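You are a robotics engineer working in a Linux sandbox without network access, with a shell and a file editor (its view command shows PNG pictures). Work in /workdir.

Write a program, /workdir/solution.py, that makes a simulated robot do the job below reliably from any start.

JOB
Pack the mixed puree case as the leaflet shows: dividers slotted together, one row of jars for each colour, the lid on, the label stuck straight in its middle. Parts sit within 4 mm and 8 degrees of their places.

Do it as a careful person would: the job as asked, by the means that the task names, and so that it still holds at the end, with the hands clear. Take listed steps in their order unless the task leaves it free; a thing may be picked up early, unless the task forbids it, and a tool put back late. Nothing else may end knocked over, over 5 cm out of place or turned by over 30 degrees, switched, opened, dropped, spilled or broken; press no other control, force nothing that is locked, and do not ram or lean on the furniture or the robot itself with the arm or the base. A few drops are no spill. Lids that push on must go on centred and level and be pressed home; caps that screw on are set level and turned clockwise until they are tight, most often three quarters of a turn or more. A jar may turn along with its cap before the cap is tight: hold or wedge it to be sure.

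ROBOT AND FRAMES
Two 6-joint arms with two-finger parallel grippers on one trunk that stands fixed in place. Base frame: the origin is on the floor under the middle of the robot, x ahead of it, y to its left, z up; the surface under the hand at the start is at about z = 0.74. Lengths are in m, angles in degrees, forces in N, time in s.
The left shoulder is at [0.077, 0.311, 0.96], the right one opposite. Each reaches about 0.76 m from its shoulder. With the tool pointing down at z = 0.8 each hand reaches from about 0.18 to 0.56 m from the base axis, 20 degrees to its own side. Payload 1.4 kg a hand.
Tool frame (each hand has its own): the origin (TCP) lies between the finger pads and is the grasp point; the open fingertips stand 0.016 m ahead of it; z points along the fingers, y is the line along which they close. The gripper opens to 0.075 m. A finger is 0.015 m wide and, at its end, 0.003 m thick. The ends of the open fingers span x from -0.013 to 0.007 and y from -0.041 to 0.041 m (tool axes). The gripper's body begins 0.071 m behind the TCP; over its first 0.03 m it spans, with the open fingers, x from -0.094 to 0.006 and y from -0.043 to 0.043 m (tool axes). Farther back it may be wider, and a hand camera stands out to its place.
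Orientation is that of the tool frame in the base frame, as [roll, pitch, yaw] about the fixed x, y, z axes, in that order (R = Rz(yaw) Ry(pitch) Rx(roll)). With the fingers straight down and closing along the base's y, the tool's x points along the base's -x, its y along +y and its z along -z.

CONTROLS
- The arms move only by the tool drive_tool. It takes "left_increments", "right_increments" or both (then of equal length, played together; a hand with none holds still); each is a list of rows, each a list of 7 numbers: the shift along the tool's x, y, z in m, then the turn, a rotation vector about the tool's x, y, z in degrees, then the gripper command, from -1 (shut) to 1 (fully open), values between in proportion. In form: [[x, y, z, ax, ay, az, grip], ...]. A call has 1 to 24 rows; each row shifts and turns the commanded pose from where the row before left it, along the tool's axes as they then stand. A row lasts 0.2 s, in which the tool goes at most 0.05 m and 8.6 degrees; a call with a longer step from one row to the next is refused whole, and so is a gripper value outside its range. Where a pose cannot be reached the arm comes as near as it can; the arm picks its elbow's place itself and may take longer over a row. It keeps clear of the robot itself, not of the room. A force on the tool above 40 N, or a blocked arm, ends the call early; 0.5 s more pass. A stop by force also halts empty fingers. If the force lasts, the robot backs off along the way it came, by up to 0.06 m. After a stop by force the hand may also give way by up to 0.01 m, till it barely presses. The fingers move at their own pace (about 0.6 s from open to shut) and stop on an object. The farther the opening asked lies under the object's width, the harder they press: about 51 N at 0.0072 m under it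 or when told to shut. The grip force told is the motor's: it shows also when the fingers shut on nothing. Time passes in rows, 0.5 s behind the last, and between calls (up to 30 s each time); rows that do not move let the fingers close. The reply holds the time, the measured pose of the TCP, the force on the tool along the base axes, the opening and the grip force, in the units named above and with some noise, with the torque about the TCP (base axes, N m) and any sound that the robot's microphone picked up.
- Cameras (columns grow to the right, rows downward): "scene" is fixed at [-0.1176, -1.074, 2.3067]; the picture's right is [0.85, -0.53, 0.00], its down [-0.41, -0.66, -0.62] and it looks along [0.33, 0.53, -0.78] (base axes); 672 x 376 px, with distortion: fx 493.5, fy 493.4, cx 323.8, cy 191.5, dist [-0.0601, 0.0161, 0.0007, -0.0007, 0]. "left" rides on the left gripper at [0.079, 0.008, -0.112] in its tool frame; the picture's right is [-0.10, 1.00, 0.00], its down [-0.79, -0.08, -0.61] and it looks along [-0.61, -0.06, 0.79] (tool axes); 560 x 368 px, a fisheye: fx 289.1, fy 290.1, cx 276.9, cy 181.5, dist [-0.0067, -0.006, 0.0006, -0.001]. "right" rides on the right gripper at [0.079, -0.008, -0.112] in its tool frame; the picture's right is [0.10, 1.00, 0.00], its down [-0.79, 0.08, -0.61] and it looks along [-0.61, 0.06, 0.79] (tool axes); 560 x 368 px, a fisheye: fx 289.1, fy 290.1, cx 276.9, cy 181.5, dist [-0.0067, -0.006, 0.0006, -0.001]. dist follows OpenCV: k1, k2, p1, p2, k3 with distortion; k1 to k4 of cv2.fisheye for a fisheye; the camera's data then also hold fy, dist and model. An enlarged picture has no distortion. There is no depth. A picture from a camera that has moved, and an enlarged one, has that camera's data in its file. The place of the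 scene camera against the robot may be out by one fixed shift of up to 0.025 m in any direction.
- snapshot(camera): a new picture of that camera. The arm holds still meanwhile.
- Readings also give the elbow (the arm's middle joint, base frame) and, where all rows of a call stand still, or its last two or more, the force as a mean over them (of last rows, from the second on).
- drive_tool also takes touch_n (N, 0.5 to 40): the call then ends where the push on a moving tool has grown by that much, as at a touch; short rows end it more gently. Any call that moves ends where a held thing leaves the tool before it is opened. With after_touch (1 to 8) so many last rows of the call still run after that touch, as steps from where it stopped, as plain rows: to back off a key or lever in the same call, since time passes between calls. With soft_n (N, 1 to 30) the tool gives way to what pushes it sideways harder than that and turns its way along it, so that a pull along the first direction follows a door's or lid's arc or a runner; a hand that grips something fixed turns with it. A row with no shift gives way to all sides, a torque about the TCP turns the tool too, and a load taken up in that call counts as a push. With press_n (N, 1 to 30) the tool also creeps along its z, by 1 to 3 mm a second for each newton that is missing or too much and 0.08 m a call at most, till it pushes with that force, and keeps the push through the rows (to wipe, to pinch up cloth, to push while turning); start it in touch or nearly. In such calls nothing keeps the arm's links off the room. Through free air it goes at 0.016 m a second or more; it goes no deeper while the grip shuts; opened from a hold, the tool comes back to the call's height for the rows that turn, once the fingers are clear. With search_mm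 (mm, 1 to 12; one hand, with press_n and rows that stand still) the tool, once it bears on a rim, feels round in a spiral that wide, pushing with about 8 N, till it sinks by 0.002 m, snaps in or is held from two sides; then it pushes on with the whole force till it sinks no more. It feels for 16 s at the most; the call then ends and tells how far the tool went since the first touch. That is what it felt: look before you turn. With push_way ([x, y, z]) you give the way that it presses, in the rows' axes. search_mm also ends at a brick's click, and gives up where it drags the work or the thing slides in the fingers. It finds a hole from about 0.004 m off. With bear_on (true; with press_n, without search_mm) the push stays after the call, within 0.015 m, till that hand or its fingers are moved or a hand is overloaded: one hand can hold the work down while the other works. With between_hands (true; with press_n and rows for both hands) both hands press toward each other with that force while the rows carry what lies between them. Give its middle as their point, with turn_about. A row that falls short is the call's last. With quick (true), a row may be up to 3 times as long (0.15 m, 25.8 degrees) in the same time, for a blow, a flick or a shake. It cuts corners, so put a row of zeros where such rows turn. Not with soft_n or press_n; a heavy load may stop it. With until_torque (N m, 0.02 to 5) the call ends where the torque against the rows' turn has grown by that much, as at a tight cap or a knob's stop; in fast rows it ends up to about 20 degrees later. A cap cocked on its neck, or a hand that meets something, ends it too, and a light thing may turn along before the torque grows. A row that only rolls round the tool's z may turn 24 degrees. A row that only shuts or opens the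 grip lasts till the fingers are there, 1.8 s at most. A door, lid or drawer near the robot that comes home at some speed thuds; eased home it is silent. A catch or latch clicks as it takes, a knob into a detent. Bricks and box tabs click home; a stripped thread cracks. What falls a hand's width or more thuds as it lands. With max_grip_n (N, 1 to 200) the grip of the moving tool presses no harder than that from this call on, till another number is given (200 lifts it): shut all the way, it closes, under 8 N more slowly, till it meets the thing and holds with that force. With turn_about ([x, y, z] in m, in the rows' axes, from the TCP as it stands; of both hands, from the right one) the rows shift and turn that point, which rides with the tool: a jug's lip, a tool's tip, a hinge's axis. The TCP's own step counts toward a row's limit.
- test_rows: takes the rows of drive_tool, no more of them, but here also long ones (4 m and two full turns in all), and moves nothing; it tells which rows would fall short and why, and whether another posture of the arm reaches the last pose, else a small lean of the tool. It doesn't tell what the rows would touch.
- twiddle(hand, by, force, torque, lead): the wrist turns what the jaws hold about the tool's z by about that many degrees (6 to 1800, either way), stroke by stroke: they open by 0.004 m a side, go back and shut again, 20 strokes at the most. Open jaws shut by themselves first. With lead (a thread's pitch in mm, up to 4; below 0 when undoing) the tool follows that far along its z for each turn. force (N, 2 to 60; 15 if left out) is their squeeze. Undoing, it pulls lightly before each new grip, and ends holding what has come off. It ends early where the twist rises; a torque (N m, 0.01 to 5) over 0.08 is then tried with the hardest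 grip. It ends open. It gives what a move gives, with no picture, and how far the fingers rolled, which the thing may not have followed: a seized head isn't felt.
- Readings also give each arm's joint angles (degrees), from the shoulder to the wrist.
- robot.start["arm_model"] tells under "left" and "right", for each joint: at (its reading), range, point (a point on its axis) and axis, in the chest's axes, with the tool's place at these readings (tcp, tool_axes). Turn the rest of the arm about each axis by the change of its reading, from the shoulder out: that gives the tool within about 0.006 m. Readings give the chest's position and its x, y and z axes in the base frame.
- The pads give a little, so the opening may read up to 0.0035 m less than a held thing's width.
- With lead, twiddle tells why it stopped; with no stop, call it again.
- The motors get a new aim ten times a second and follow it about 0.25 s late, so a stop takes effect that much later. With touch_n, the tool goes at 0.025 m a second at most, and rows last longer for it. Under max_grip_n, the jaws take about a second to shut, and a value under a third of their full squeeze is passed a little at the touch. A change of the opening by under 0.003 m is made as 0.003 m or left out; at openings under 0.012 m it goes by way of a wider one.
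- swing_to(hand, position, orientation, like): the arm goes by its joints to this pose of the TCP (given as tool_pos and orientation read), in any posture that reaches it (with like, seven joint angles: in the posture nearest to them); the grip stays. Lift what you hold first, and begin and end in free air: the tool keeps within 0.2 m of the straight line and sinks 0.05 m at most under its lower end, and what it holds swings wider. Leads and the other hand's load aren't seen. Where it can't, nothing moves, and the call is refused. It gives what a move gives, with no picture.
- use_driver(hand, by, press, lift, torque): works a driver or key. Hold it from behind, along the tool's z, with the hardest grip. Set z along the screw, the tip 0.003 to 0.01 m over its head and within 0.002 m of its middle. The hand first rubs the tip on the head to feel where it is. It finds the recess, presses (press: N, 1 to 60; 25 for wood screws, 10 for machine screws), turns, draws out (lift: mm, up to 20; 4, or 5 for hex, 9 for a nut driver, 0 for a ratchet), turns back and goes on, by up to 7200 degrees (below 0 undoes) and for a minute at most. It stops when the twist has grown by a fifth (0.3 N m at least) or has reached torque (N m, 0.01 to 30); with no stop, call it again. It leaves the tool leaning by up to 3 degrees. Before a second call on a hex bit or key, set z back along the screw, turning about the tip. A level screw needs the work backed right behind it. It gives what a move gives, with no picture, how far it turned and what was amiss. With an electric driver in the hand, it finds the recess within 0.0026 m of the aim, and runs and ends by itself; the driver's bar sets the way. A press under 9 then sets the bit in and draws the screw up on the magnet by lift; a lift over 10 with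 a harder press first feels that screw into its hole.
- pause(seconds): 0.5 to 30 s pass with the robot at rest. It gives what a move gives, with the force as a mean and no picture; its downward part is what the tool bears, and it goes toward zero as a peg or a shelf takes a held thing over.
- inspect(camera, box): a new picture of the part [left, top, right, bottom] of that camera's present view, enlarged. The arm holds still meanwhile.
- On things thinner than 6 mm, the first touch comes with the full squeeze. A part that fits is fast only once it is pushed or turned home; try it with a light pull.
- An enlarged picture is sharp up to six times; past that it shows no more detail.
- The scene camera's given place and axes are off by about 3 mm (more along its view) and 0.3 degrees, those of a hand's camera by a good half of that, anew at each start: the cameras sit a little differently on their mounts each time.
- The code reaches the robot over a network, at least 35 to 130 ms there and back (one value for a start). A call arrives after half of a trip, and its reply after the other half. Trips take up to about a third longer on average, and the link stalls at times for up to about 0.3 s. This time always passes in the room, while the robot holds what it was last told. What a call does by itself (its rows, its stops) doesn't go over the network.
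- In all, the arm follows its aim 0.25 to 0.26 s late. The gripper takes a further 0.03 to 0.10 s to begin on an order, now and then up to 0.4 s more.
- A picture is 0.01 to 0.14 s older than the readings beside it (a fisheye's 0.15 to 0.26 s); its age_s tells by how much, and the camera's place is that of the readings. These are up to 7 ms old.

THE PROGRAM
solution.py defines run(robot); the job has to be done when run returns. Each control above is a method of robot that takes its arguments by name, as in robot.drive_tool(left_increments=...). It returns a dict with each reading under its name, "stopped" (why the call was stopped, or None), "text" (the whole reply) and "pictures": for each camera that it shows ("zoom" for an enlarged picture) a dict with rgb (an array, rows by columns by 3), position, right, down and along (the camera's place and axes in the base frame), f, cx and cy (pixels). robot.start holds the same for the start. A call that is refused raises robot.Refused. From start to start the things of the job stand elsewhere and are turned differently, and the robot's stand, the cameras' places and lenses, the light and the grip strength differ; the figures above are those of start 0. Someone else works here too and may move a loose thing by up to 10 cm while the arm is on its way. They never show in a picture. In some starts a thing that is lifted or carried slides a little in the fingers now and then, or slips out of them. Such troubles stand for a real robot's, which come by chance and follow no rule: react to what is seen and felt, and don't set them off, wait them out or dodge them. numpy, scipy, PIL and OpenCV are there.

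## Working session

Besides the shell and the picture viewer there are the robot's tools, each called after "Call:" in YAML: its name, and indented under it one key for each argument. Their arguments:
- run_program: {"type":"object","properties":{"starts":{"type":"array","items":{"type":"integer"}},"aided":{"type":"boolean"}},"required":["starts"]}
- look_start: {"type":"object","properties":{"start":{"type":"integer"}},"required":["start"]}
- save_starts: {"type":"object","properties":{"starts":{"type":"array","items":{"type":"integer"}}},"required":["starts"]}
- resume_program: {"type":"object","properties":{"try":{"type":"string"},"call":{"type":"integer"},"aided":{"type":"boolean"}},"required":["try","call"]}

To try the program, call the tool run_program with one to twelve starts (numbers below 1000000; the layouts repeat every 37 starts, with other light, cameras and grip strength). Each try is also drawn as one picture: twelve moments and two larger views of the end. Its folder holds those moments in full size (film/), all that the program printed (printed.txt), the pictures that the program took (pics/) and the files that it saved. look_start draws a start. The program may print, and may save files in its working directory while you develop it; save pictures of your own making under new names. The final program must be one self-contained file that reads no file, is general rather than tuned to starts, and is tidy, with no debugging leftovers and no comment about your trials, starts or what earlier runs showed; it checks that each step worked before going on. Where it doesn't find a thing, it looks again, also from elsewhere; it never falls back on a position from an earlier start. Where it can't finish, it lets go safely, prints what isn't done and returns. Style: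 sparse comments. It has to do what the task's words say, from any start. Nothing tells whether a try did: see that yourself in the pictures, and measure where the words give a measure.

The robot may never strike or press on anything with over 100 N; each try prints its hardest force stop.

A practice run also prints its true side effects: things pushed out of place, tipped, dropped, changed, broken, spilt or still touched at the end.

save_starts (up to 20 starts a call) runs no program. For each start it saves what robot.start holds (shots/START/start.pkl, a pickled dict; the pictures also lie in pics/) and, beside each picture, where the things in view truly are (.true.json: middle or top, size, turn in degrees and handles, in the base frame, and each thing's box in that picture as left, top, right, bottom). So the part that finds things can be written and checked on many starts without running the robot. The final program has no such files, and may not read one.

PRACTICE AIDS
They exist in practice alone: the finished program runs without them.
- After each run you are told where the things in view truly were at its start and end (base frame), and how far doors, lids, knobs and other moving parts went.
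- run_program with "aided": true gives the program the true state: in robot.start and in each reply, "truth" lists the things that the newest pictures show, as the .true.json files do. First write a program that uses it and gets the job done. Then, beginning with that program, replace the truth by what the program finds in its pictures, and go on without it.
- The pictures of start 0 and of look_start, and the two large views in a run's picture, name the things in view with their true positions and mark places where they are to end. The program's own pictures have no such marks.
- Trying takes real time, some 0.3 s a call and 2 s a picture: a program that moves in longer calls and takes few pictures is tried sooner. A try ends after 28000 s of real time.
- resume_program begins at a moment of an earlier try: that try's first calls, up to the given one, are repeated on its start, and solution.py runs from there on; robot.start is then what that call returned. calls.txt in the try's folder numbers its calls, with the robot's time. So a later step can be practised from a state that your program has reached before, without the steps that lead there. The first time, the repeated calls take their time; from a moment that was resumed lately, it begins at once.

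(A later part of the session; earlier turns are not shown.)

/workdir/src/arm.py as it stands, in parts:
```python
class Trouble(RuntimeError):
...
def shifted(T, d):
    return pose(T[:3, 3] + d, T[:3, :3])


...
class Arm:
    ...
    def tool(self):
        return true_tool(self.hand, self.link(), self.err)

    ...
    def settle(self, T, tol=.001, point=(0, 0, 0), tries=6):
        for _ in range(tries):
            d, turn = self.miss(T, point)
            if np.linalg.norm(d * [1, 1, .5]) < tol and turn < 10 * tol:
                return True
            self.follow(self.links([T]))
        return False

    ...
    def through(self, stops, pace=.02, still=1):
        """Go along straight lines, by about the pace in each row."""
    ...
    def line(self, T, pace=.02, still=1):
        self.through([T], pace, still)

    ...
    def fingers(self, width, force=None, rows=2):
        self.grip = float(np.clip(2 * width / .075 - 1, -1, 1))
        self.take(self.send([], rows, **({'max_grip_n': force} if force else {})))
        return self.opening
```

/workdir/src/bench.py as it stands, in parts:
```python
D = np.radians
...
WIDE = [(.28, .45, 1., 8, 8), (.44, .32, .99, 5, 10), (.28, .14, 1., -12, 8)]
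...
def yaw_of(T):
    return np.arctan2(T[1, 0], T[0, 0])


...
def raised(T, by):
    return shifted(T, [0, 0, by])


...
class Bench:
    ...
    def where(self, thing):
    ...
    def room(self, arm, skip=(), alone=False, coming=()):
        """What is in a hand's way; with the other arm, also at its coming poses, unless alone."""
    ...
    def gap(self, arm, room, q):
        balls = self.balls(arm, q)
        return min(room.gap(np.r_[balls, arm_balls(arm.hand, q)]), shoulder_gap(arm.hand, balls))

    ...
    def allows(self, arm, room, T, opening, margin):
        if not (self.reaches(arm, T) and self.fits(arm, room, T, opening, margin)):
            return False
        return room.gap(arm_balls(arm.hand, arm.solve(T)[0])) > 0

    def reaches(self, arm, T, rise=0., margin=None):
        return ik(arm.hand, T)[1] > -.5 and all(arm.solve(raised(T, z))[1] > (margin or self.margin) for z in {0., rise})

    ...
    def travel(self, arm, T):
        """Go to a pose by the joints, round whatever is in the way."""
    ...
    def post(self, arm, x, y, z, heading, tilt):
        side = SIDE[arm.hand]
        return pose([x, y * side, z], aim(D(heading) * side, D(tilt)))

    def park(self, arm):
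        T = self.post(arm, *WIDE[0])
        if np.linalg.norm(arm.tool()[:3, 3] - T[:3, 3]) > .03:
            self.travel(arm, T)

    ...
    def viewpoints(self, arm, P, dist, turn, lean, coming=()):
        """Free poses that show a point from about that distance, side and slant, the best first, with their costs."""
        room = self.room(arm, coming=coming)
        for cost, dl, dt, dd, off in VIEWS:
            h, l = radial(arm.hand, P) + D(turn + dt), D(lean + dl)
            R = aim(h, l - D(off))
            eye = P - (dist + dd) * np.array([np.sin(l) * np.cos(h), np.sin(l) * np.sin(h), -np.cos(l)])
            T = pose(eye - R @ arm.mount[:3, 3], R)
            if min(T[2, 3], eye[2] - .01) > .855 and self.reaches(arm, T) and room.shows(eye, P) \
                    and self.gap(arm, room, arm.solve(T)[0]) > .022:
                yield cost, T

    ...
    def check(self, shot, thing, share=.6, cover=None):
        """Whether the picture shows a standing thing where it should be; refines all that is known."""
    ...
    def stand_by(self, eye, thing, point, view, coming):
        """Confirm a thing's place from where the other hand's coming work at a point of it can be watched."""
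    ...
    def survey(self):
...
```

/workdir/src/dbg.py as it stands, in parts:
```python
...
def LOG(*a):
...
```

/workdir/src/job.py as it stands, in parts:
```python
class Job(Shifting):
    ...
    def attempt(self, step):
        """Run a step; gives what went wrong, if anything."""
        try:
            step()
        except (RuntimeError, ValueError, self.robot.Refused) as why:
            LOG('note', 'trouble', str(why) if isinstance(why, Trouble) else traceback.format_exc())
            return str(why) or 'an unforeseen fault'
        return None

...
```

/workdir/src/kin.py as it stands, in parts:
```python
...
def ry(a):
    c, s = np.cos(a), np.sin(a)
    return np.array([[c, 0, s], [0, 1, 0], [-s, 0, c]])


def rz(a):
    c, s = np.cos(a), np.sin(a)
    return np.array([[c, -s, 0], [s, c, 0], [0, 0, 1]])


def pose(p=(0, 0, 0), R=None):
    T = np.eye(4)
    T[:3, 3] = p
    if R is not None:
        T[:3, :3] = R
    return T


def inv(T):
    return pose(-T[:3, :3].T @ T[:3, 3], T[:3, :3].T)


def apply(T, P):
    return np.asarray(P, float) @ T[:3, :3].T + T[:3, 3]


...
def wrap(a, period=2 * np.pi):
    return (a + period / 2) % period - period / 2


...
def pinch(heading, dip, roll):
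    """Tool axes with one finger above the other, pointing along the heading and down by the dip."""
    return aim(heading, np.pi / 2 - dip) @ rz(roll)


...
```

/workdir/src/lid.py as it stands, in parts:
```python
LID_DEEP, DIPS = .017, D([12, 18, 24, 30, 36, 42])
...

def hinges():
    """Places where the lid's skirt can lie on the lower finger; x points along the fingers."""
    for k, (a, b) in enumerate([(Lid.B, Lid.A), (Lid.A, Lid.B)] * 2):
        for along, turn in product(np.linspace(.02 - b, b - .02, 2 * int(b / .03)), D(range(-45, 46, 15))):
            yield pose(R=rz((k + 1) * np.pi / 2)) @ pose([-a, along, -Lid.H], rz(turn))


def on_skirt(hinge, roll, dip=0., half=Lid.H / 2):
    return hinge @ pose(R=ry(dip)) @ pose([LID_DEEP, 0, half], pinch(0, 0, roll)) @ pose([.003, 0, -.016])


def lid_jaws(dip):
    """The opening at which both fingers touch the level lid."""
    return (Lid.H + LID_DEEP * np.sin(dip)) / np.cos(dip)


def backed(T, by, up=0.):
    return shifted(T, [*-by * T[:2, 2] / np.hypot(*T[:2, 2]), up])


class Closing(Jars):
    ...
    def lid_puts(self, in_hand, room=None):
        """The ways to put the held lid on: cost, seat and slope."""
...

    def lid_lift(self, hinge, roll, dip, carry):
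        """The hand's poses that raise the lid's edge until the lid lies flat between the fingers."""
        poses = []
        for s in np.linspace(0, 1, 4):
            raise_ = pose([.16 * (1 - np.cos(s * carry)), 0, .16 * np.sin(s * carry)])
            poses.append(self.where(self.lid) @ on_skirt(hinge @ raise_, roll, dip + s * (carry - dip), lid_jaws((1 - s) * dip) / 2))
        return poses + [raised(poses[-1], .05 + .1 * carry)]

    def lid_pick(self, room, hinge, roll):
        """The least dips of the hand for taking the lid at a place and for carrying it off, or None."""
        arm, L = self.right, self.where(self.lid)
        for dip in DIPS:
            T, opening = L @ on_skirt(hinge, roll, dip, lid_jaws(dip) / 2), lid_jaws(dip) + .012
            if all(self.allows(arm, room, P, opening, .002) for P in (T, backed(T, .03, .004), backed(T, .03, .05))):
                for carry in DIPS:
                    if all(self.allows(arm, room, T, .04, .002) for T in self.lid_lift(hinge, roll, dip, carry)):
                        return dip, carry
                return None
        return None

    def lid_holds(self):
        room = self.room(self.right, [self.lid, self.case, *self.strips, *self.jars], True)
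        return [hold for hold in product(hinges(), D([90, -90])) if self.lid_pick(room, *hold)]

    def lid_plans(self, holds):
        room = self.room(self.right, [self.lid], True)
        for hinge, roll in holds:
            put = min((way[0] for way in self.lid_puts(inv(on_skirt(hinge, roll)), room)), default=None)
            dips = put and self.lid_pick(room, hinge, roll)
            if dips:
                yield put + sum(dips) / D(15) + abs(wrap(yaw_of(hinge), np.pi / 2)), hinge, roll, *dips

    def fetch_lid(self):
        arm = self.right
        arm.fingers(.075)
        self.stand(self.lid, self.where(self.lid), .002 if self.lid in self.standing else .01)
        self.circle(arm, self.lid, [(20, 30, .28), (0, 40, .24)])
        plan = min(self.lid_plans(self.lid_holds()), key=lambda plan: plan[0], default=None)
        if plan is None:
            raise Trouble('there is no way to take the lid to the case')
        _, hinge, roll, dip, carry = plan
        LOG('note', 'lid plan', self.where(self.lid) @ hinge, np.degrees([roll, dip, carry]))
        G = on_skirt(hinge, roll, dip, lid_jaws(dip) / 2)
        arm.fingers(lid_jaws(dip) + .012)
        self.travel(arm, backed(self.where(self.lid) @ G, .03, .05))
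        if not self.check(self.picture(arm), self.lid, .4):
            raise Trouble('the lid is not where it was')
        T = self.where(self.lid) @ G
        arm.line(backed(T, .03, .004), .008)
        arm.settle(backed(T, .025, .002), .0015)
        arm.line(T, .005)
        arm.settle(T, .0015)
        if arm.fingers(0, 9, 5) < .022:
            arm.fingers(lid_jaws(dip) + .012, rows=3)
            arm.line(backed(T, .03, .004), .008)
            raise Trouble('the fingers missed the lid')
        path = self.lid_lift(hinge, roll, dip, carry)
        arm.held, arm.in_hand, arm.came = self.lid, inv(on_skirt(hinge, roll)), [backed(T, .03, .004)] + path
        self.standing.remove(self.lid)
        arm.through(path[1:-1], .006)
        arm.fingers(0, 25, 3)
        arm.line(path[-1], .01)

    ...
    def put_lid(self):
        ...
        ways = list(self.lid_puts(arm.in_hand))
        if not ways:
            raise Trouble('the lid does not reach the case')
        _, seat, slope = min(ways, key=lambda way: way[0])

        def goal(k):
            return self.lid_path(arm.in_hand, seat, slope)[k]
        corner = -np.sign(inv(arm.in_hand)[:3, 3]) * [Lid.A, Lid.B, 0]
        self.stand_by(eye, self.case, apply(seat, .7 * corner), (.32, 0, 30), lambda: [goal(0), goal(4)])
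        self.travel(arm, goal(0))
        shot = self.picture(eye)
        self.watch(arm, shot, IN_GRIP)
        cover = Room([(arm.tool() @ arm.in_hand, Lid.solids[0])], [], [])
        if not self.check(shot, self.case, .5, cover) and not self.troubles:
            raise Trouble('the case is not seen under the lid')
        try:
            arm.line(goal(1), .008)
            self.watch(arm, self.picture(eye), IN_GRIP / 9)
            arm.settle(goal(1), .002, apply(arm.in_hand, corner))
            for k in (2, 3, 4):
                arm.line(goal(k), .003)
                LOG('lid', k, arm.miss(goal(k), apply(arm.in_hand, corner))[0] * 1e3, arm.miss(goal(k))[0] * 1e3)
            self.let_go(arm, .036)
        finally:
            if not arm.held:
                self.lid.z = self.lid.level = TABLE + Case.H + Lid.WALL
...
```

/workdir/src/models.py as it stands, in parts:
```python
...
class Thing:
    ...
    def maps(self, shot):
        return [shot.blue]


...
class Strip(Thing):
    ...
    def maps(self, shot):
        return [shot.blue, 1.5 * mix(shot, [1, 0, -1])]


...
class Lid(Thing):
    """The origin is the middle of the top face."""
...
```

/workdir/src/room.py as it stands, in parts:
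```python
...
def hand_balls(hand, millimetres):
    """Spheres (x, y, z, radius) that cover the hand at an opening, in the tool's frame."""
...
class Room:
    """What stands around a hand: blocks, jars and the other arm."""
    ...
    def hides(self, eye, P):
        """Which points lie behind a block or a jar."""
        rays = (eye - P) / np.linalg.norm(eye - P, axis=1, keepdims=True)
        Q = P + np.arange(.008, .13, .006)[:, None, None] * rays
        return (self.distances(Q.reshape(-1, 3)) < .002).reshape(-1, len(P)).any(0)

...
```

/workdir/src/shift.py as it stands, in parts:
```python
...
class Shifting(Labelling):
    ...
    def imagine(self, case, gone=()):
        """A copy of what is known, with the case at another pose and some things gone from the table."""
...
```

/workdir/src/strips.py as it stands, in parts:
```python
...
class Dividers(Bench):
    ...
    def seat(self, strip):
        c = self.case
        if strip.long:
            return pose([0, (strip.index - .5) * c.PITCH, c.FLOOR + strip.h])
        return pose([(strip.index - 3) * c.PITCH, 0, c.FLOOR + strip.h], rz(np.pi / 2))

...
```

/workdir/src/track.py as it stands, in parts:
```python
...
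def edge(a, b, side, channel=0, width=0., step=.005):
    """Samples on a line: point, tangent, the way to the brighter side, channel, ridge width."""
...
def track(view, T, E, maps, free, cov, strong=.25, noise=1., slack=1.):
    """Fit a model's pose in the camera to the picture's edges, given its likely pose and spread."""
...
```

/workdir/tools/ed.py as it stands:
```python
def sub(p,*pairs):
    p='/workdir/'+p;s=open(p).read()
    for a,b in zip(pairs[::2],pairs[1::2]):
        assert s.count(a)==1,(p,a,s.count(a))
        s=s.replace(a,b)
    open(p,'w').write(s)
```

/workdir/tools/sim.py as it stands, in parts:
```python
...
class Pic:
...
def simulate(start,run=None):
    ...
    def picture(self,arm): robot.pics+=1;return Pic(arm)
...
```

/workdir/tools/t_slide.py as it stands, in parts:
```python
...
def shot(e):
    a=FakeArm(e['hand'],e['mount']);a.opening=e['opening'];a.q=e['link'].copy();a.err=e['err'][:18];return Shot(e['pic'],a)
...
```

```bash
cd /workdir; sed -n '/^class Jar/,/^class Lid/p;/^class Label/,$p' src/models.py; cat src/shot.py src/find.py
```

```text
class Jar(Thing):
    PROFILE = [(.068, 0), (.068, .021), (.0665, .022), (.055, .022), (.046, .0255), (.004, .0255), (0, .022), (0, 0)]
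    ROUND = np.array([rz(t)[:, 0] for t in np.linspace(0, 2 * np.pi, 48, endpoint=False)])
    HUES = {'purple': (.6, -1), 'green': (-1, .4), 'orange': (1, .1)}
    strong, noise, slack, enough, weight, width = .15, 1.5, 1.5, 16, .17, .044
    solids = [block(-.02, .02, -.02, .02, 0, .068)]

    def __init__(self, colour, index):
        self.colour, self.name = colour, f'{colour} jar {index + 1}'

    def edges(self, eye):
        out, round_ = self.ROUND, self.ROUND @ rz(np.pi / 2).T
        E = [np.c_[r * out + [0, 0, z], round_, -out, np.zeros((48, 2))] for z, r in self.PROFILE[1:-1]]
        for z0, z1, r in ((.056, .066, .022), (.006, .036, .0255)):
            for s in (1, -1):
                a = np.arctan2(eye[1], eye[0]) + s * np.arccos(min(1, r / np.hypot(*eye[:2])))
                n = np.array([np.cos(a), np.sin(a), 0])
                E.append(edge(r * n + [0, 0, z0], r * n + [0, 0, z1], -n, step=.003))
        E = np.concatenate(E)
        ray = [0, 0, .04] - eye
        across = np.linalg.svd(ray[None])[2][1:]
        flat = (E[:, :3] - eye) @ across.T / ((E[:, :3] - eye) @ ray)[:, None] * (ray @ ray)
        hull = ConvexHull(flat).equations
        gap = flat @ hull[:, :2].T + hull[:, 2]
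        normal = hull[np.argmax(gap, 1), :2] @ across
        tangent = E[:, 3:6] @ across.T @ across
        along = abs((normal * tangent).sum(1)) < .25 * np.linalg.norm(tangent, axis=1)
        E[:, 6:9] = -normal
        cap = np.c_[.0213 * out + [0, 0, .0677], round_, -out, np.ones(48), np.zeros(48)]
        opaque = abs(E[:, 2] - .046) > .008
        return np.r_[E[(gap.max(1) > -.00008) & along & opaque], cap[out @ -ray > .4 * np.hypot(*ray[:2])]]

    def maps(self, shot):
        a, b = self.HUES[self.colour]
        return [np.clip(a * shot.rg + b * shot.gb, 0, 1.1), np.log(shot.rgb.mean(2) + .08)]

    def held(self, first, shot, T):
        """The jar's pose in the hand, from how its print and cap have moved since the first picture."""
        eye = apply(inv(T), shot.mount[:3, 3])
        z = np.arange(.005, .068, .0013)
        line = [*zip(np.interp(z, *np.transpose(self.PROFILE[-2:0:-1])), z), *[(r, .068) for r in np.arange(-.024, -.017, .0013)]]
        turns = np.arctan2(eye[1], eye[0]) + np.linspace(-.8, .8, 18)
        return slide(first, shot, T, np.array([rz(t) @ [r, 0, z] for t in turns for r, z in line]), self.maps)

    def shows_cap(self, shot, T):
        """Whether the picture has the cap of this colour where pose T has it; None if that's hidden."""
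        out = self.ROUND
        hue, seen = shot.at(shot.colour(self.colour), apply(T, .012 * out + [0, 0, .068]))
        if seen.mean() < .6:
            return None
        E = np.c_[.0213 * out + [0, 0, .0677], out @ rz(np.pi / 2).T, -out, np.ones(48), np.zeros(48)]
        spread = np.diag([2, 2, 1.5, 1, 1, 1]) ** 2 * 1e-6
        fit = track(shot, inv(shot.camera()) @ T, E, self.maps(shot), shot.free, spread, .12, 1.5, 1.2)
        LOG('cap', self.name, fit, hue.mean(), seen.mean())
        return bool(fit) and fit['count'] >= 13 and fit['odd'] < 4 and hue[seen].mean() > .7


class Lid(Thing):
class Label(Thing):
    """The origin is the label's middle; y points to the top of its text."""
    name, pattern, level, yaws = 'label', LABEL_PATTERN, .815, range(-126, -50, 6)
    A, B, GROUND = .038, .038, (.065, .1)
    z, lift, strong, noise, near, share = .815, .002, .4, 2., .28, .8
    solids, width = [block(-A, A, -B, B, -.001, 0)], 0

    def __init__(self, part=-B):
        self.part = part
        self.enough = .45 * len(self.edges(None))

    def edges(self, eye):
        """The outline of the part beyond y = self.part."""
        a, b = self.A, self.B
        E = [edge([-a + .002, s * b, 0], [a - .002, s * b, 0], [0, -s, 0], step=.003) for s in (1, -1) if s * b >= self.part]
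        return np.concatenate(E + [edge([s * a, self.part + .002, 0], [s * a, b - .002, 0], [-s, 0, 0], step=.003) for s in (1, -1)])


DISPENSER = block(-.052, .052, -.012, .085, -.075, -.001)


def fit_thing(shot, thing, T, cov, room=None):
    """Track a thing from its likely pose in the camera; None where the picture doesn't bear it out."""
    E = thing.edges(inv(T)[:3, 3])
    if room:
        E = E[~room.hides(shot.camera()[:3, 3], apply(shot.camera() @ T, E[:, :3]))]
    fit = track(shot, T, E, thing.maps(shot), shot.free, cov, thing.strong, thing.noise, thing.slack)
    return fit if fit and fit['count'] >= thing.enough else None


def find_jars(shots, colour, count=6):
    """Places where the pictures agree on a cap of that colour, with the share of agreement."""
    top = floor_grid(TABLE + .068, (.1, .85, -.62, .6))
    r = np.hypot(*np.mgrid[-11:12, -11:12]) * CELL
    disc, ring = [(m / m.sum()).astype(np.float32) for m in (r < .0185, (r > .026) & (r < .032))]
    total, weight, views = 0, 1e-6, 0
    for shot in shots:
        cap, seen = shot.at(shot.colour(colour), top)
        eye = shot.camera()[:3, 3]
        slant = (eye[2] - top[..., 2]) / np.linalg.norm(top - eye, axis=-1)
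        w = (cv2.filter2D(seen.astype(np.float32), -1, disc) > .97) * (slant > .42) * slant ** 2
        body, below = shot.at(shot.colour('tinted'), top - [0, 0, .045])
        score = cv2.filter2D(cap, -1, disc) - .3 * cv2.filter2D(cap * seen, -1, ring) - .5 * (1 - body) * below
        total, weight, views = total + w * score, weight + w, views + (w > 0)
    score = (total / (weight + .05)).astype(np.float32)
    return [(v, top[i, j, :2], views[i, j]) for i, j, v in peaks(score, count, .045)]


def finger_outline(half):
    """Corners of one finger (tool axes) at half an opening."""
    return np.array([[x, half + y, z] for z, back, thick in FINGER for x, y in ((.006, 0), (.006, thick), (back, 0), (back, thick * .6))])


FINGER = [(.016, -.008, .003), (.005, -.016, .005), (-.005, -.022, .0075), (-.015, -.028, .0105),
          (-.03, -.037, .0165), (-.045, -.055, .022), (-.062, -.09, .025)]
OUTLINE_SHIFT = [.0001, -.0004, -.0025]


class Shot(View):
    """A hand camera's picture with colour maps, and the part of it that the hand leaves free."""

    def __init__(self, pic, arm):
        super().__init__(pic)
        self.hand, self.arm, self.link = arm.hand, arm, arm.link()
        self.free = np.ones((self.h, self.w), np.float32)
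        for side in (1, -1):
            self.hide(apply(inv(self.mount), finger_outline(arm.opening / 2) * [1, side, 1]), 5)
        self.hide(apply(inv(self.mount), [[x, y, z] for x in (-.094, .006) for y in np.linspace(-.05, .05, 7)
                                          for z in (-.064, -.11)]), 5)
        if self.model == 'fisheye':
            u, v = np.meshgrid(np.arange(self.w) - self.c[0], np.arange(self.h) - self.c[1])
            self.free[np.hypot(u, v) > 1.02 * self.f[0]] = 0
        rgb = cv2.GaussianBlur(self.raw.astype(np.float32), (0, 0), .6)
        px = rgb[::3, ::3][self.free[::3, ::3] > 0]
        grey = np.full(3, 110, np.float32)
        for limit in (.3, .15):
            n = px / grey
            plain = (np.ptp(n, axis=1) < limit * n.max(1)) & (px.mean(1) > 45) & (px.max(1) < 235)
            if plain.sum() > 50:
                tint = np.median(px[plain] / px[plain].mean(1, keepdims=True), axis=0)
                grey = 110 * tint
        self.rgb = rgb / grey
        self.hide_arm(arm.partner)
        log = np.log(self.rgb + .08)
        self.rg, self.gb = log[..., 0] - log[..., 1], log[..., 1] - log[..., 2]
        self.blue = np.ascontiguousarray(self.rgb[..., 2])
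        self.looks = {}

    @property
    def mount(self):
        return self.arm.mount

    def hide(self, P, margin):
        hull = cv2.convexHull(np.clip(self.project(P), -2000, 2000).astype(np.int32))
        cv2.fillPoly(self.free, [hull], 0)
        cv2.polylines(self.free, [hull], True, 0, 2 * margin)

    def hide_arm(self, arm):
        balls = np.r_[carry(arm.tool(), hand_balls(arm.hand, round(arm.opening * 1000))), arm_balls(arm.hand, arm.link())]
        P = apply(inv(self.camera()), balls[:, :3])
        sizes = self.f[0] * (balls[:, 3] + .004) / np.linalg.norm(P, axis=1)
        for (u, v), size in zip(self.project(P[P[:, 2] > .02]), sizes[P[:, 2] > .02]):
            cv2.circle(self.free, (int(u), int(v)), int(size), 0, -1)

    def camera(self):
        return true_tool(self.hand, self.link, self.arm.err) @ self.mount

    def in_sight(self, Q):
        uv = self.project(Q)
        inside = (Q[..., 2] > .01) & (uv > 0).all(-1) & (uv < [self.w - 1, self.h - 1]).all(-1)
        return uv, inside & (sample(self.free, uv) > .99)

    def at(self, img, P):
        """A map's values at points in the room, and whether each is in sight."""
        uv, seen = self.in_sight(apply(inv(self.camera()), P))
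        return sample(img, uv), seen

    def colour(self, name):
        """How much each pixel has a named look, from 0 to 1."""
        if name not in self.looks:
            rg, gb = self.rg, self.gb
            margin = {'purple': lambda: np.minimum(-gb - .2, rg - .08),
                      'green': lambda: np.minimum(gb - .22, -rg - .2),
                      'orange': lambda: np.minimum(rg - .44, gb - .25),
                      'brown': lambda: np.minimum(np.minimum(rg - .08, .46 - rg), gb - .2),
                      'teal': lambda: np.minimum(-rg - .13, .2 - abs(gb)),
                      'tinted': lambda: np.hypot(rg, gb) - .27,
                      'white': lambda: np.log(self.rgb.min(2) + .08) / 16,
                      'line': lambda: cv2.morphologyEx(self.blue, cv2.MORPH_TOPHAT, np.ones((9, 9))) / 4 - .07}[name]()
            self.looks[name] = np.clip(.5 + margin / .12, 0, 1)
        return self.looks[name]


def true_mount(shots):
    """The camera's pose on the hand, from the outline of the open fingers in some pictures."""
    E = []
    for s in (1, -1):
        for (z0, b0, t0), (z1, b1, t1) in zip(FINGER[:4], FINGER[1:]):
            E.append(edge([.006, s * (.0375 + t0), z0], [.006, s * (.0375 + t1), z1], [0, s, 0], step=.002))
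            E.append(edge([b0, s * .0375, z0], [b1, s * .0375, z1], [0, -s, 0], step=.002))
    E = np.concatenate(E)
    E[:, :3] += OUTLINE_SHIFT
    grey = np.median([shot.rgb.mean(2) for shot in shots], 0)
    fit = track(shots[0], inv(shots[0].mount), E, [grey], np.ones_like(grey), np.diag([3, 3, 3, 3, 3, 3]) ** 2 * 1e-6, .15, slack=1.5)
    LOG('mount', shots[0].hand, fit)
    return inv(fit['T']) if fit and fit['share'] > .7 else shots[0].mount


def slide(before, after, T, P, maps):
    """How a held thing at T (tool axes) has slid between the pads, from its points P in two pictures."""
    def values(shot, blur, moves):
        uv = shot.project(np.array([apply(inv(shot.mount) @ move(*m) @ T, P) for m in moves]))
        v = np.hstack([sample(cv2.GaussianBlur(m, (0, 0), blur) - cv2.GaussianBlur(m, (0, 0), 3 * blur), uv) for m in maps(shot)])
        v = np.tanh(v / .08)
        return v / (np.linalg.norm(v, axis=1, keepdims=True) + 1e-6)

    def move(down, across, turn):
        return pose([-.004, 0, .008], ry(turn)) @ pose([.004, 0, -.008] - down * T[:3, 2] + across * np.cross([0, 1, 0], T[:3, 2]))
    P = P[before.in_sight(apply(inv(before.mount) @ T, P))[1]]
    best, grid = np.array([.002, 0, 0]), np.mgrid[-5:8, -1:2, -10:11].reshape(3, -1).T * [.001, .0006, .03]
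    for blur, span in ((1.3, 1), (.8, .2)):
        moves = np.r_[[[0, 0, 0]], best + span * grid]
        match = values(after, blur, moves) @ values(before, blur, moves[:1])[0]
        best = moves[np.argmax(match - .015 * np.hypot(1, np.linalg.norm(moves / [.003, .0005, .04], axis=1)))]
    LOG('slide', best * [1e3, 1e3, 57.3], match[0], match.max())
    if match.max() < .35:
        return None
    return move(*best) @ T if match.max() > match[0] + .04 else T


TABLE = .74
CELL = .003


def floor_grid(z, box):
    x, y = np.meshgrid(np.arange(box[0], box[1], CELL), np.arange(box[2], box[3], CELL), indexing='ij')
    return np.stack([x, y, np.full_like(x, z)], -1)


def peaks(score, count, apart):
    score = score.copy()
    for _ in range(count):
        i, j = np.unravel_index(np.argmax(score), score.shape)
        yield i, j, score[i, j]
        cv2.circle(score, (int(j), int(i)), int(apart / CELL), -9, -1)


def search(shot, z, pattern, yaws, near=None):
    """Likely places of a flat pattern: (look, weight, rectangles as x0, x1, y0, y1) at height z."""
    P = floor_grid(z, (.1, .95, -.8, .7))
    maps = {}
    for look, _, _ in pattern:
        value, seen = shot.at(shot.colour(look), P)
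        maps[look] = ((2 * value - 1) * seen).astype(np.float32)
    n = int(max(np.hypot(*np.abs(np.reshape(r, (2, 2))).max(1)) for _, _, rects in pattern for r in rects) / CELL) + 1
    u, v = np.mgrid[-n:n + 1, -n:n + 1] * CELL
    scores = []
    for yaw in yaws:
        x, y = u * np.cos(yaw) + v * np.sin(yaw), v * np.cos(yaw) - u * np.sin(yaw)
        kernels = dict.fromkeys(maps, 0)
        for look, weight, rects in pattern:
            inside = np.any([(x >= r[0]) & (x <= r[1]) & (y >= r[2]) & (y <= r[3]) for r in rects], 0)
            kernels[look] = kernels[look] + weight * inside / inside.sum()
        scores.append(sum(cv2.filter2D(maps[k], -1, kernels[k].astype(np.float32), borderType=cv2.BORDER_CONSTANT)
                          for k in maps))
    scores = np.array(scores) / sum(abs(weight) for _, weight, _ in pattern)
    if near is not None:
        scores *= np.linalg.norm(P[..., :2] - near, axis=-1) < .14
    return [(score, pose([*P[i, j, :2], TABLE], rz(yaws[np.argmax(scores[:, i, j])])))
            for i, j, score in peaks(scores.max(0), 5, .025)]


def mirrored(*rects):
    return [r for x0, x1, y0, y1 in rects for r in ((x0, x1, y0, y1), (-x1, -x0, -y1, -y0))]


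CASE_PATTERN = [('tinted', 1, [(-.1, .1, -.07, .07)]),
                ('tinted', 1, mirrored((-.105, .105, .068, .079), (.095, .107, -.078, .078))),
                ('tinted', -1.5, mirrored((-.12, .12, .087, .1), (.116, .13, -.09, .09))),
                ('line', 1.5, mirrored((-.11, .11, .083, .089), (.113, .12, -.085, .085)))]
LID_PATTERN = [('brown', 1, [(-.12, .12, -.06, .06)]), ('teal', 2, mirrored((-.12, .12, .07, .09))),
               ('teal', -.5, mirrored((.13, .15, -.09, .09))), ('brown', -.7, mirrored((.13, .15, -.06, .06)))]
RACK = [(-.06, .115), (-.03, .115), (0, .0825), (.03, .0825), (.06, .0825)]
LABEL_PATTERN = [('white', 1, [(-.035, .035, -.035, .035)]),
                 ('white', -1, mirrored((-.045, .045, .042, .052), (.042, .049, -.045, .045)))]
```

```bash
cd /workdir/tools; cat > e1.py <<'EOF'
from ed import sub
sub('src/lid.py', '''def hinges():
    """Places where the lid's skirt can lie on the lower finger; x points along the fingers."""
    for k, (a, b) in enumerate([(Lid.B, Lid.A), (Lid.A, Lid.B)] * 2):
        for along, turn in product(np.linspace(.02 - b, b - .02, 2 * int(b / .03)), D(range(-45, 46, 15))):
            yield pose(R=rz((k + 1) * np.pi / 2)) @ pose([-a, along, -Lid.H], rz(turn))


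def on_skirt(hinge, roll, dip=0., half=Lid.H / 2):
    return hinge @ pose(R=ry(dip)) @ pose([LID_DEEP, 0, half], pinch(0, 0, roll)) @ pose([.003, 0, -.016])
''', '''def on_skirt(hinge, turn, roll, dip=0., half=Lid.H / 2):
    """The hand's pose with the skirt's lower edge on its lower finger, dipped about that edge."""
    return hinge @ pose(R=ry(dip) @ rz(turn)) @ pose([LID_DEEP, 0, half], pinch(0, 0, roll)) @ pose([.003, 0, -.016])


def lid_grips():
    """Places on the skirt's lower edge (x points inward) with the hand's turn and roll there."""
    lid, body = Room([(pose(), Lid.solids[0])], [], []), hand_balls('right', 40)
    for k, (a, b) in enumerate([(Lid.B, Lid.A), (Lid.A, Lid.B)] * 2):
        for along, turn, roll in product(np.linspace(.02 - b, b - .02, 2 * int(b / .03)), D(range(-45, 46, 15)), D([90, -90])):
            grip = pose(R=rz((k + 1) * np.pi / 2)) @ pose([-a, along, -Lid.H]), turn, roll
            if lid.gap(carry(on_skirt(*grip), body[body[:, 3] > 0]), -1) > .008:
                yield grip
''', '''    def lid_lift(self, hinge, roll, dip, carry):
        """The hand's poses that raise the lid's edge until the lid lies flat between the fingers."""
        poses = []
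        for s in np.linspace(0, 1, 4):
            raise_ = pose([.16 * (1 - np.cos(s * carry)), 0, .16 * np.sin(s * carry)])
            poses.append(self.where(self.lid) @ on_skirt(hinge @ raise_, roll, dip + s * (carry - dip), lid_jaws((1 - s) * dip) / 2))
        return poses + [raised(poses[-1], .05 + .1 * carry)]

    def lid_pick(self, room, hinge, roll):
        """The least dips of the hand for taking the lid at a place and for carrying it off, or None."""
        arm, L = self.right, self.where(self.lid)
        for dip in DIPS:
            T, opening = L @ on_skirt(hinge, roll, dip, lid_jaws(dip) / 2), lid_jaws(dip) + .012
            if all(self.allows(arm, room, P, opening, .002) for P in (T, backed(T, .03, .004), backed(T, .03, .05))):
                for carry in DIPS:
                    if all(self.allows(arm, room, T, .04, .002) for T in self.lid_lift(hinge, roll, dip, carry)):
                        return dip, carry
                return None
        return None
''', '''    def lid_approach(self, grip, dip):
        """The hand's poses: above and beside the skirt, level with it, round it."""
        L = self.where(self.lid)
        T, inward = L @ on_skirt(*grip, dip, lid_jaws(dip) / 2), (L @ grip[0])[:3, 0]
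        return [shifted(T, [0, 0, up] - back * inward) for back, up in ((.03, .05), (.028, .002), (0, 0))]

    def lid_lift(self, grip, dip, slope):
        """The hand's poses that raise the lid's edge until the lid lies flat between the fingers."""
        poses = []
        for s in np.linspace(0, 1, 4):
            hinge = grip[0] @ pose([.16 * (1 - np.cos(s * slope)), 0, .16 * np.sin(s * slope)])
            poses.append(self.where(self.lid) @ on_skirt(hinge, *grip[1:], dip + s * (slope - dip), lid_jaws((1 - s) * dip) / 2))
        return poses + [raised(poses[-1], .05 + .1 * slope)]

    def lid_pick(self, room, grip):
        """The least dips of the hand for taking the lid by a grip and for carrying it off, or None."""
        for dip in DIPS:
            if all(self.allows(self.right, room, T, lid_jaws(dip) + .012, .002) for T in self.lid_approach(grip, dip)[::-1]):
                for slope in DIPS:
                    if all(self.allows(self.right, room, T, .04, .002) for T in self.lid_lift(grip, dip, slope)):
                        return dip, slope
                return None
        return None
''', '''        return [hold for hold in product(hinges(), D([90, -90])) if self.lid_pick(room, *hold)]
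''', '''        return [grip for grip in lid_grips() if self.lid_pick(room, grip)]
''', '''        for hinge, roll in holds:
            put = min((way[0] for way in self.lid_puts(inv(on_skirt(hinge, roll)), room)), default=None)
            dips = put and self.lid_pick(room, hinge, roll)
            if dips:
                yield put + sum(dips) / D(15) + abs(wrap(yaw_of(hinge), np.pi / 2)), hinge, roll, *dips
''', '''        for grip in holds:
            put = min((way[0] for way in self.lid_puts(inv(on_skirt(*grip)), room)), default=None)
            dips = put and self.lid_pick(room, grip)
            if dips:
                yield put + sum(dips) / D(15) + abs(grip[1]), grip, *dips
''', '''        _, hinge, roll, dip, carry = plan
        LOG('note', 'lid plan', self.where(self.lid) @ hinge, np.degrees([roll, dip, carry]))
        G = on_skirt(hinge, roll, dip, lid_jaws(dip) / 2)
        arm.fingers(lid_jaws(dip) + .012)
        self.travel(arm, backed(self.where(self.lid) @ G, .03, .05))
        if not self.check(self.picture(arm), self.lid, .4):
            raise Trouble('the lid is not where it was')
        T = self.where(self.lid) @ G
        arm.line(backed(T, .03, .004), .008)
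        arm.settle(backed(T, .025, .002), .0015)
        arm.line(T, .005)
        arm.settle(T, .0015)
        if arm.fingers(0, 9, 5) < .022:
            arm.fingers(lid_jaws(dip) + .012, rows=3)
            arm.line(backed(T, .03, .004), .008)
            raise Trouble('the fingers missed the lid')
        path = self.lid_lift(hinge, roll, dip, carry)
        arm.held, arm.in_hand, arm.came = self.lid, inv(on_skirt(hinge, roll)), [backed(T, .03, .004)] + path
        self.standing.remove(self.lid)
''', '''        self.lift_lid(*plan[1:])

    def lift_lid(self, grip, dip, slope):
        arm = self.right
        LOG('note', 'lid plan', self.where(self.lid) @ grip[0], np.degrees([*grip[1:], dip, slope]))
        arm.fingers(lid_jaws(dip) + .012)
        self.travel(arm, self.lid_approach(grip, dip)[0])
        if not self.check(self.picture(arm), self.lid, .4):
            raise Trouble('the lid is not where it was')
        _, beside, T = self.lid_approach(grip, dip)
        arm.line(beside, .008)
        arm.settle(beside, .0015)
        arm.line(T, .004)
        arm.settle(T, .0015)
        try:
            if arm.fingers(0, 9, 5) < .022:
                raise Trouble('the fingers missed the lid')
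        except Trouble:
            arm.fingers(lid_jaws(dip) + .012, rows=3)
            arm.line(beside, .008)
            raise
        LOG('pinched', arm.opening, lid_jaws(dip))
        path = self.lid_lift(grip, dip, slope)
        arm.held, arm.in_hand, arm.came = self.lid, inv(on_skirt(*grip)), [beside] + path
        self.standing.remove(self.lid)
''', '''        self.stand_by(eye, self.case, apply(seat, .7 * corner), (.32, 0, 30), lambda: [goal(0), goal(4)])
        self.travel(arm, goal(0))
''', '''        rise = .04 * self.reaches(arm, goal(0), .04)
        self.stand_by(eye, self.case, (0, 0, .09), (.32, 0, 42), lambda: [raised(goal(0), rise), goal(4)])
        self.travel(arm, raised(goal(0), rise))
''', '''            arm.line(goal(1), .008)
''', '''            arm.through([goal(0), goal(1)], .008)
''')
sub('src/bench.py', '''            if min(T[2, 3], eye[2] - .01) > .855 and self.reaches''', '''            if l < D(63) and min(T[2, 3], eye[2] - .01) > .855 and self.reaches''',
'''        T = self.post(arm, *WIDE[0])
        if np.linalg.norm(arm.tool()''', '''        T = arm.came[-1] if arm.held in (self.lid, self.label) else self.post(arm, *WIDE[0])
        if np.linalg.norm(arm.tool()''')
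sub('src/room.py', 'np.arange(.008, .13, .006)', 'np.arange(.008, .16, .006)')
sub('src/models.py', '''    fit = track(shot, T, E, thing.maps(shot), shot.free, cov, thing.strong, thing.noise, thing.slack)
    return fit if''', '''    fit = len(E) >= thing.enough and track(shot, T, E, thing.maps(shot), shot.free, cov, thing.strong, thing.noise, thing.slack)
    return fit if''')
sub('src/job.py', 'except (RuntimeError, ValueError, self.robot.Refused) as why:', 'except (RuntimeError, ValueError, LookupError, TypeError, cv2.error, self.robot.Refused) as why:')
EOF
python3 e1.py; ./b.sh x3; cat > t_w5.py <<'EOF'
from sim import *
import sim,collections
def run(robot,L):
    job=Job(robot);job.survey();arm=job.right
    C=job.where(job.case);t=job.imagine(C,job.jars);t.packed={s:t.seat(s) for s in t.strips}
    holds=job.lid_holds()
    P=sorted(t.lid_plans(holds),key=lambda p:p[0])
    print(len(holds),'plans',' '.join('%d/%d/%d(%.1f)'%(round(np.degrees(p[2])),round(np.degrees(p[3])),round(np.degrees(p[1][1])),p[0]) for p in P[:8]),end=' ')
for s in sys.argv[1:]: simulate(int(s),run)
EOF
export OMP_NUM_THREADS=1; (timeout 500 python3 t_w5.py 0 1 2 3 4 5 6 7 > /tmp/s1.txt & timeout 500 python3 t_w5.py 8 9 10 12 13 14 16 18 > /tmp/s2.txt; wait); cat /tmp/s1.txt /tmp/s2.txt | sed 's/ ok | calls.*//' | cut -c1-250
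```

```text
ok
94 plans 12/12/-45(4.6) 12/12/-45(5.1) 30/12/-15(5.2) 36/12/-15(5.5) 36/12/-15(5.9) 30/12/-15(5.9) 36/12/0(5.9) 36/12/-30(6.1) 0 [488. -68.] 91
92 plans 18/12/-15(4.6) 24/18/-15(5.2) 24/18/-30(5.3) 30/18/-15(5.6) 30/18/-30(5.7) 30/18/-30(5.7) 30/18/-30(5.8) 36/24/-15(6.4) 1 [505. -60.] 1
94 plans 12/12/-15(4.4) 18/12/0(4.8) 24/12/-15(4.9) 18/12/15(5.6) 18/12/30(5.9) 36/12/0(6.0) 18/18/15(6.0) 30/12/-15(6.0) 2 [470. -25.] 86
87 plans 18/18/-15(5.2) 24/18/-30(5.3) 24/18/-30(5.4) 30/18/-15(5.6) 36/18/-15(5.9) 36/18/0(5.9) 36/18/-15(6.0) 42/12/-30(6.1) 3 [557. -71.] -2
67 plans  4 [414. -53.] 96
54 plans 24/18/-30(5.9) 30/18/-15(6.5) 36/18/-45(6.7) 36/18/-15(6.7) 24/18/0(6.7) 30/12/-45(7.0) 42/18/-30(7.0) 5 [498. -74.] 91
43 plans  6 [443. -78.] 96
50 plans 42/30/-15(7.4) 36/24/0(7.6) 7 [349. -61.] 3
62 plans 18/12/15(4.5) 24/18/0(4.9) 18/18/15(4.9) 36/18/0(5.6) 42/18/15(6.5) 36/24/-15(6.7) 42/18/15(6.8) 42/18/15(6.9) 8 [385. -32.] 161
42 plans 36/18/-15(6.1) 42/24/0(6.7) 42/24/-15(6.9) 42/24/-15(6.9) 36/18/-30(7.1) 42/30/0(7.3) 9 [446. -75.] 180
46 plans  10 [ 464. -208.] 93
49 plans 24/18/-30(7.2) 36/18/-15(7.4) 42/18/-15(7.8) 12 [456. -92.] 85
34 plans 18/12/15(5.0) 36/12/0(5.8) 12/12/30(6.1) 42/12/15(7.7) 13 [ 581. -188.] 83
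44 plans  14 [402. -55.] 92
53 plans  16 [ 499. -131.] 94
42 plans 12/12/-15(3.9) 12/12/-15(3.9) 12/12/0(3.9) 12/12/0(3.9) 12/12/0(4.2) 18/12/-15(4.3) 18/12/-30(4.5) 18/12/-30(4.7) 18 [447. -50.] 176
```

```bash
cd /workdir; ls; ls src tools | head -120; wc -l src/*.py solution.py
```

```text
calib.pkl
layouts
pairs.pkl
pics
runs
shots
solution.py
src
start0
tools
src:
arm.py
bench.py
dbg.py
find.py
jars.py
job.py
kin.py
label.py
lid.py
models.py
room.py
shift.py
shot.py
strips.py
track.py
view.py
world.py
x0.py
x1.py
x2.py
x3.py
x4.py
x5.py
x6.py
xb.py
xh.py
xp.py
xr.py
xs.py
xv.py

tools:
b.sh
both.sh
brief.sh
build.sh
cal.py
calib.py
dev.py
dims.py
e1.py
ed.py
mklay.py
mkpairs.py
mock.py
mont.py
ov.py
pics.py
reach.py
res.sh
sim.py
simall.sh
st.py
stubs.py
t_body.py
t_body2.py
t_cal.py
t_cal2.py
t_cal3.py
t_case.py
t_cnt.py
t_d.py
t_f.py
t_find.py
t_fing.py
t_fing2.py
t_g.py
t_held.py
t_jar.py
t_jar2.py
t_label.py
t_label2.py
t_label3.py
t_lay.py
t_lid.py
t_lid2.py
t_lid3.py
t_map.py
t_map2.py
t_moved.py
t_rack.py
t_res.py
t_self.py
t_self2.py
t_self3.py
t_self4.py
t_slide.py
t_slip.py
t_tmp.py
t_top.py
t_truth.py
t_vp.py
t_w.py
t_w2.py
t_w3.py
t_w4.py
t_w5.py
zooms.py
   223 src/arm.py
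   368 src/bench.py
    69 src/dbg.py
    57 src/find.py
   196 src/jars.py
    90 src/job.py
   109 src/kin.py
   186 src/label.py
   209 src/lid.py
   231 src/models.py
    88 src/room.py
   184 src/shift.py
   122 src/shot.py
   120 src/strips.py
   115 src/track.py
    44 src/view.py
    87 src/world.py
    30 src/x0.py
    81 src/x1.py
    34 src/x2.py
     0 src/x3.py
    22 src/x4.py
    11 src/x5.py
    39 src/x6.py
    40 src/xb.py
    24 src/xh.py
    26 src/xp.py
    10 src/xr.py
    44 src/xs.py
    42 src/xv.py
  2498 solution.py
  5399 total
```

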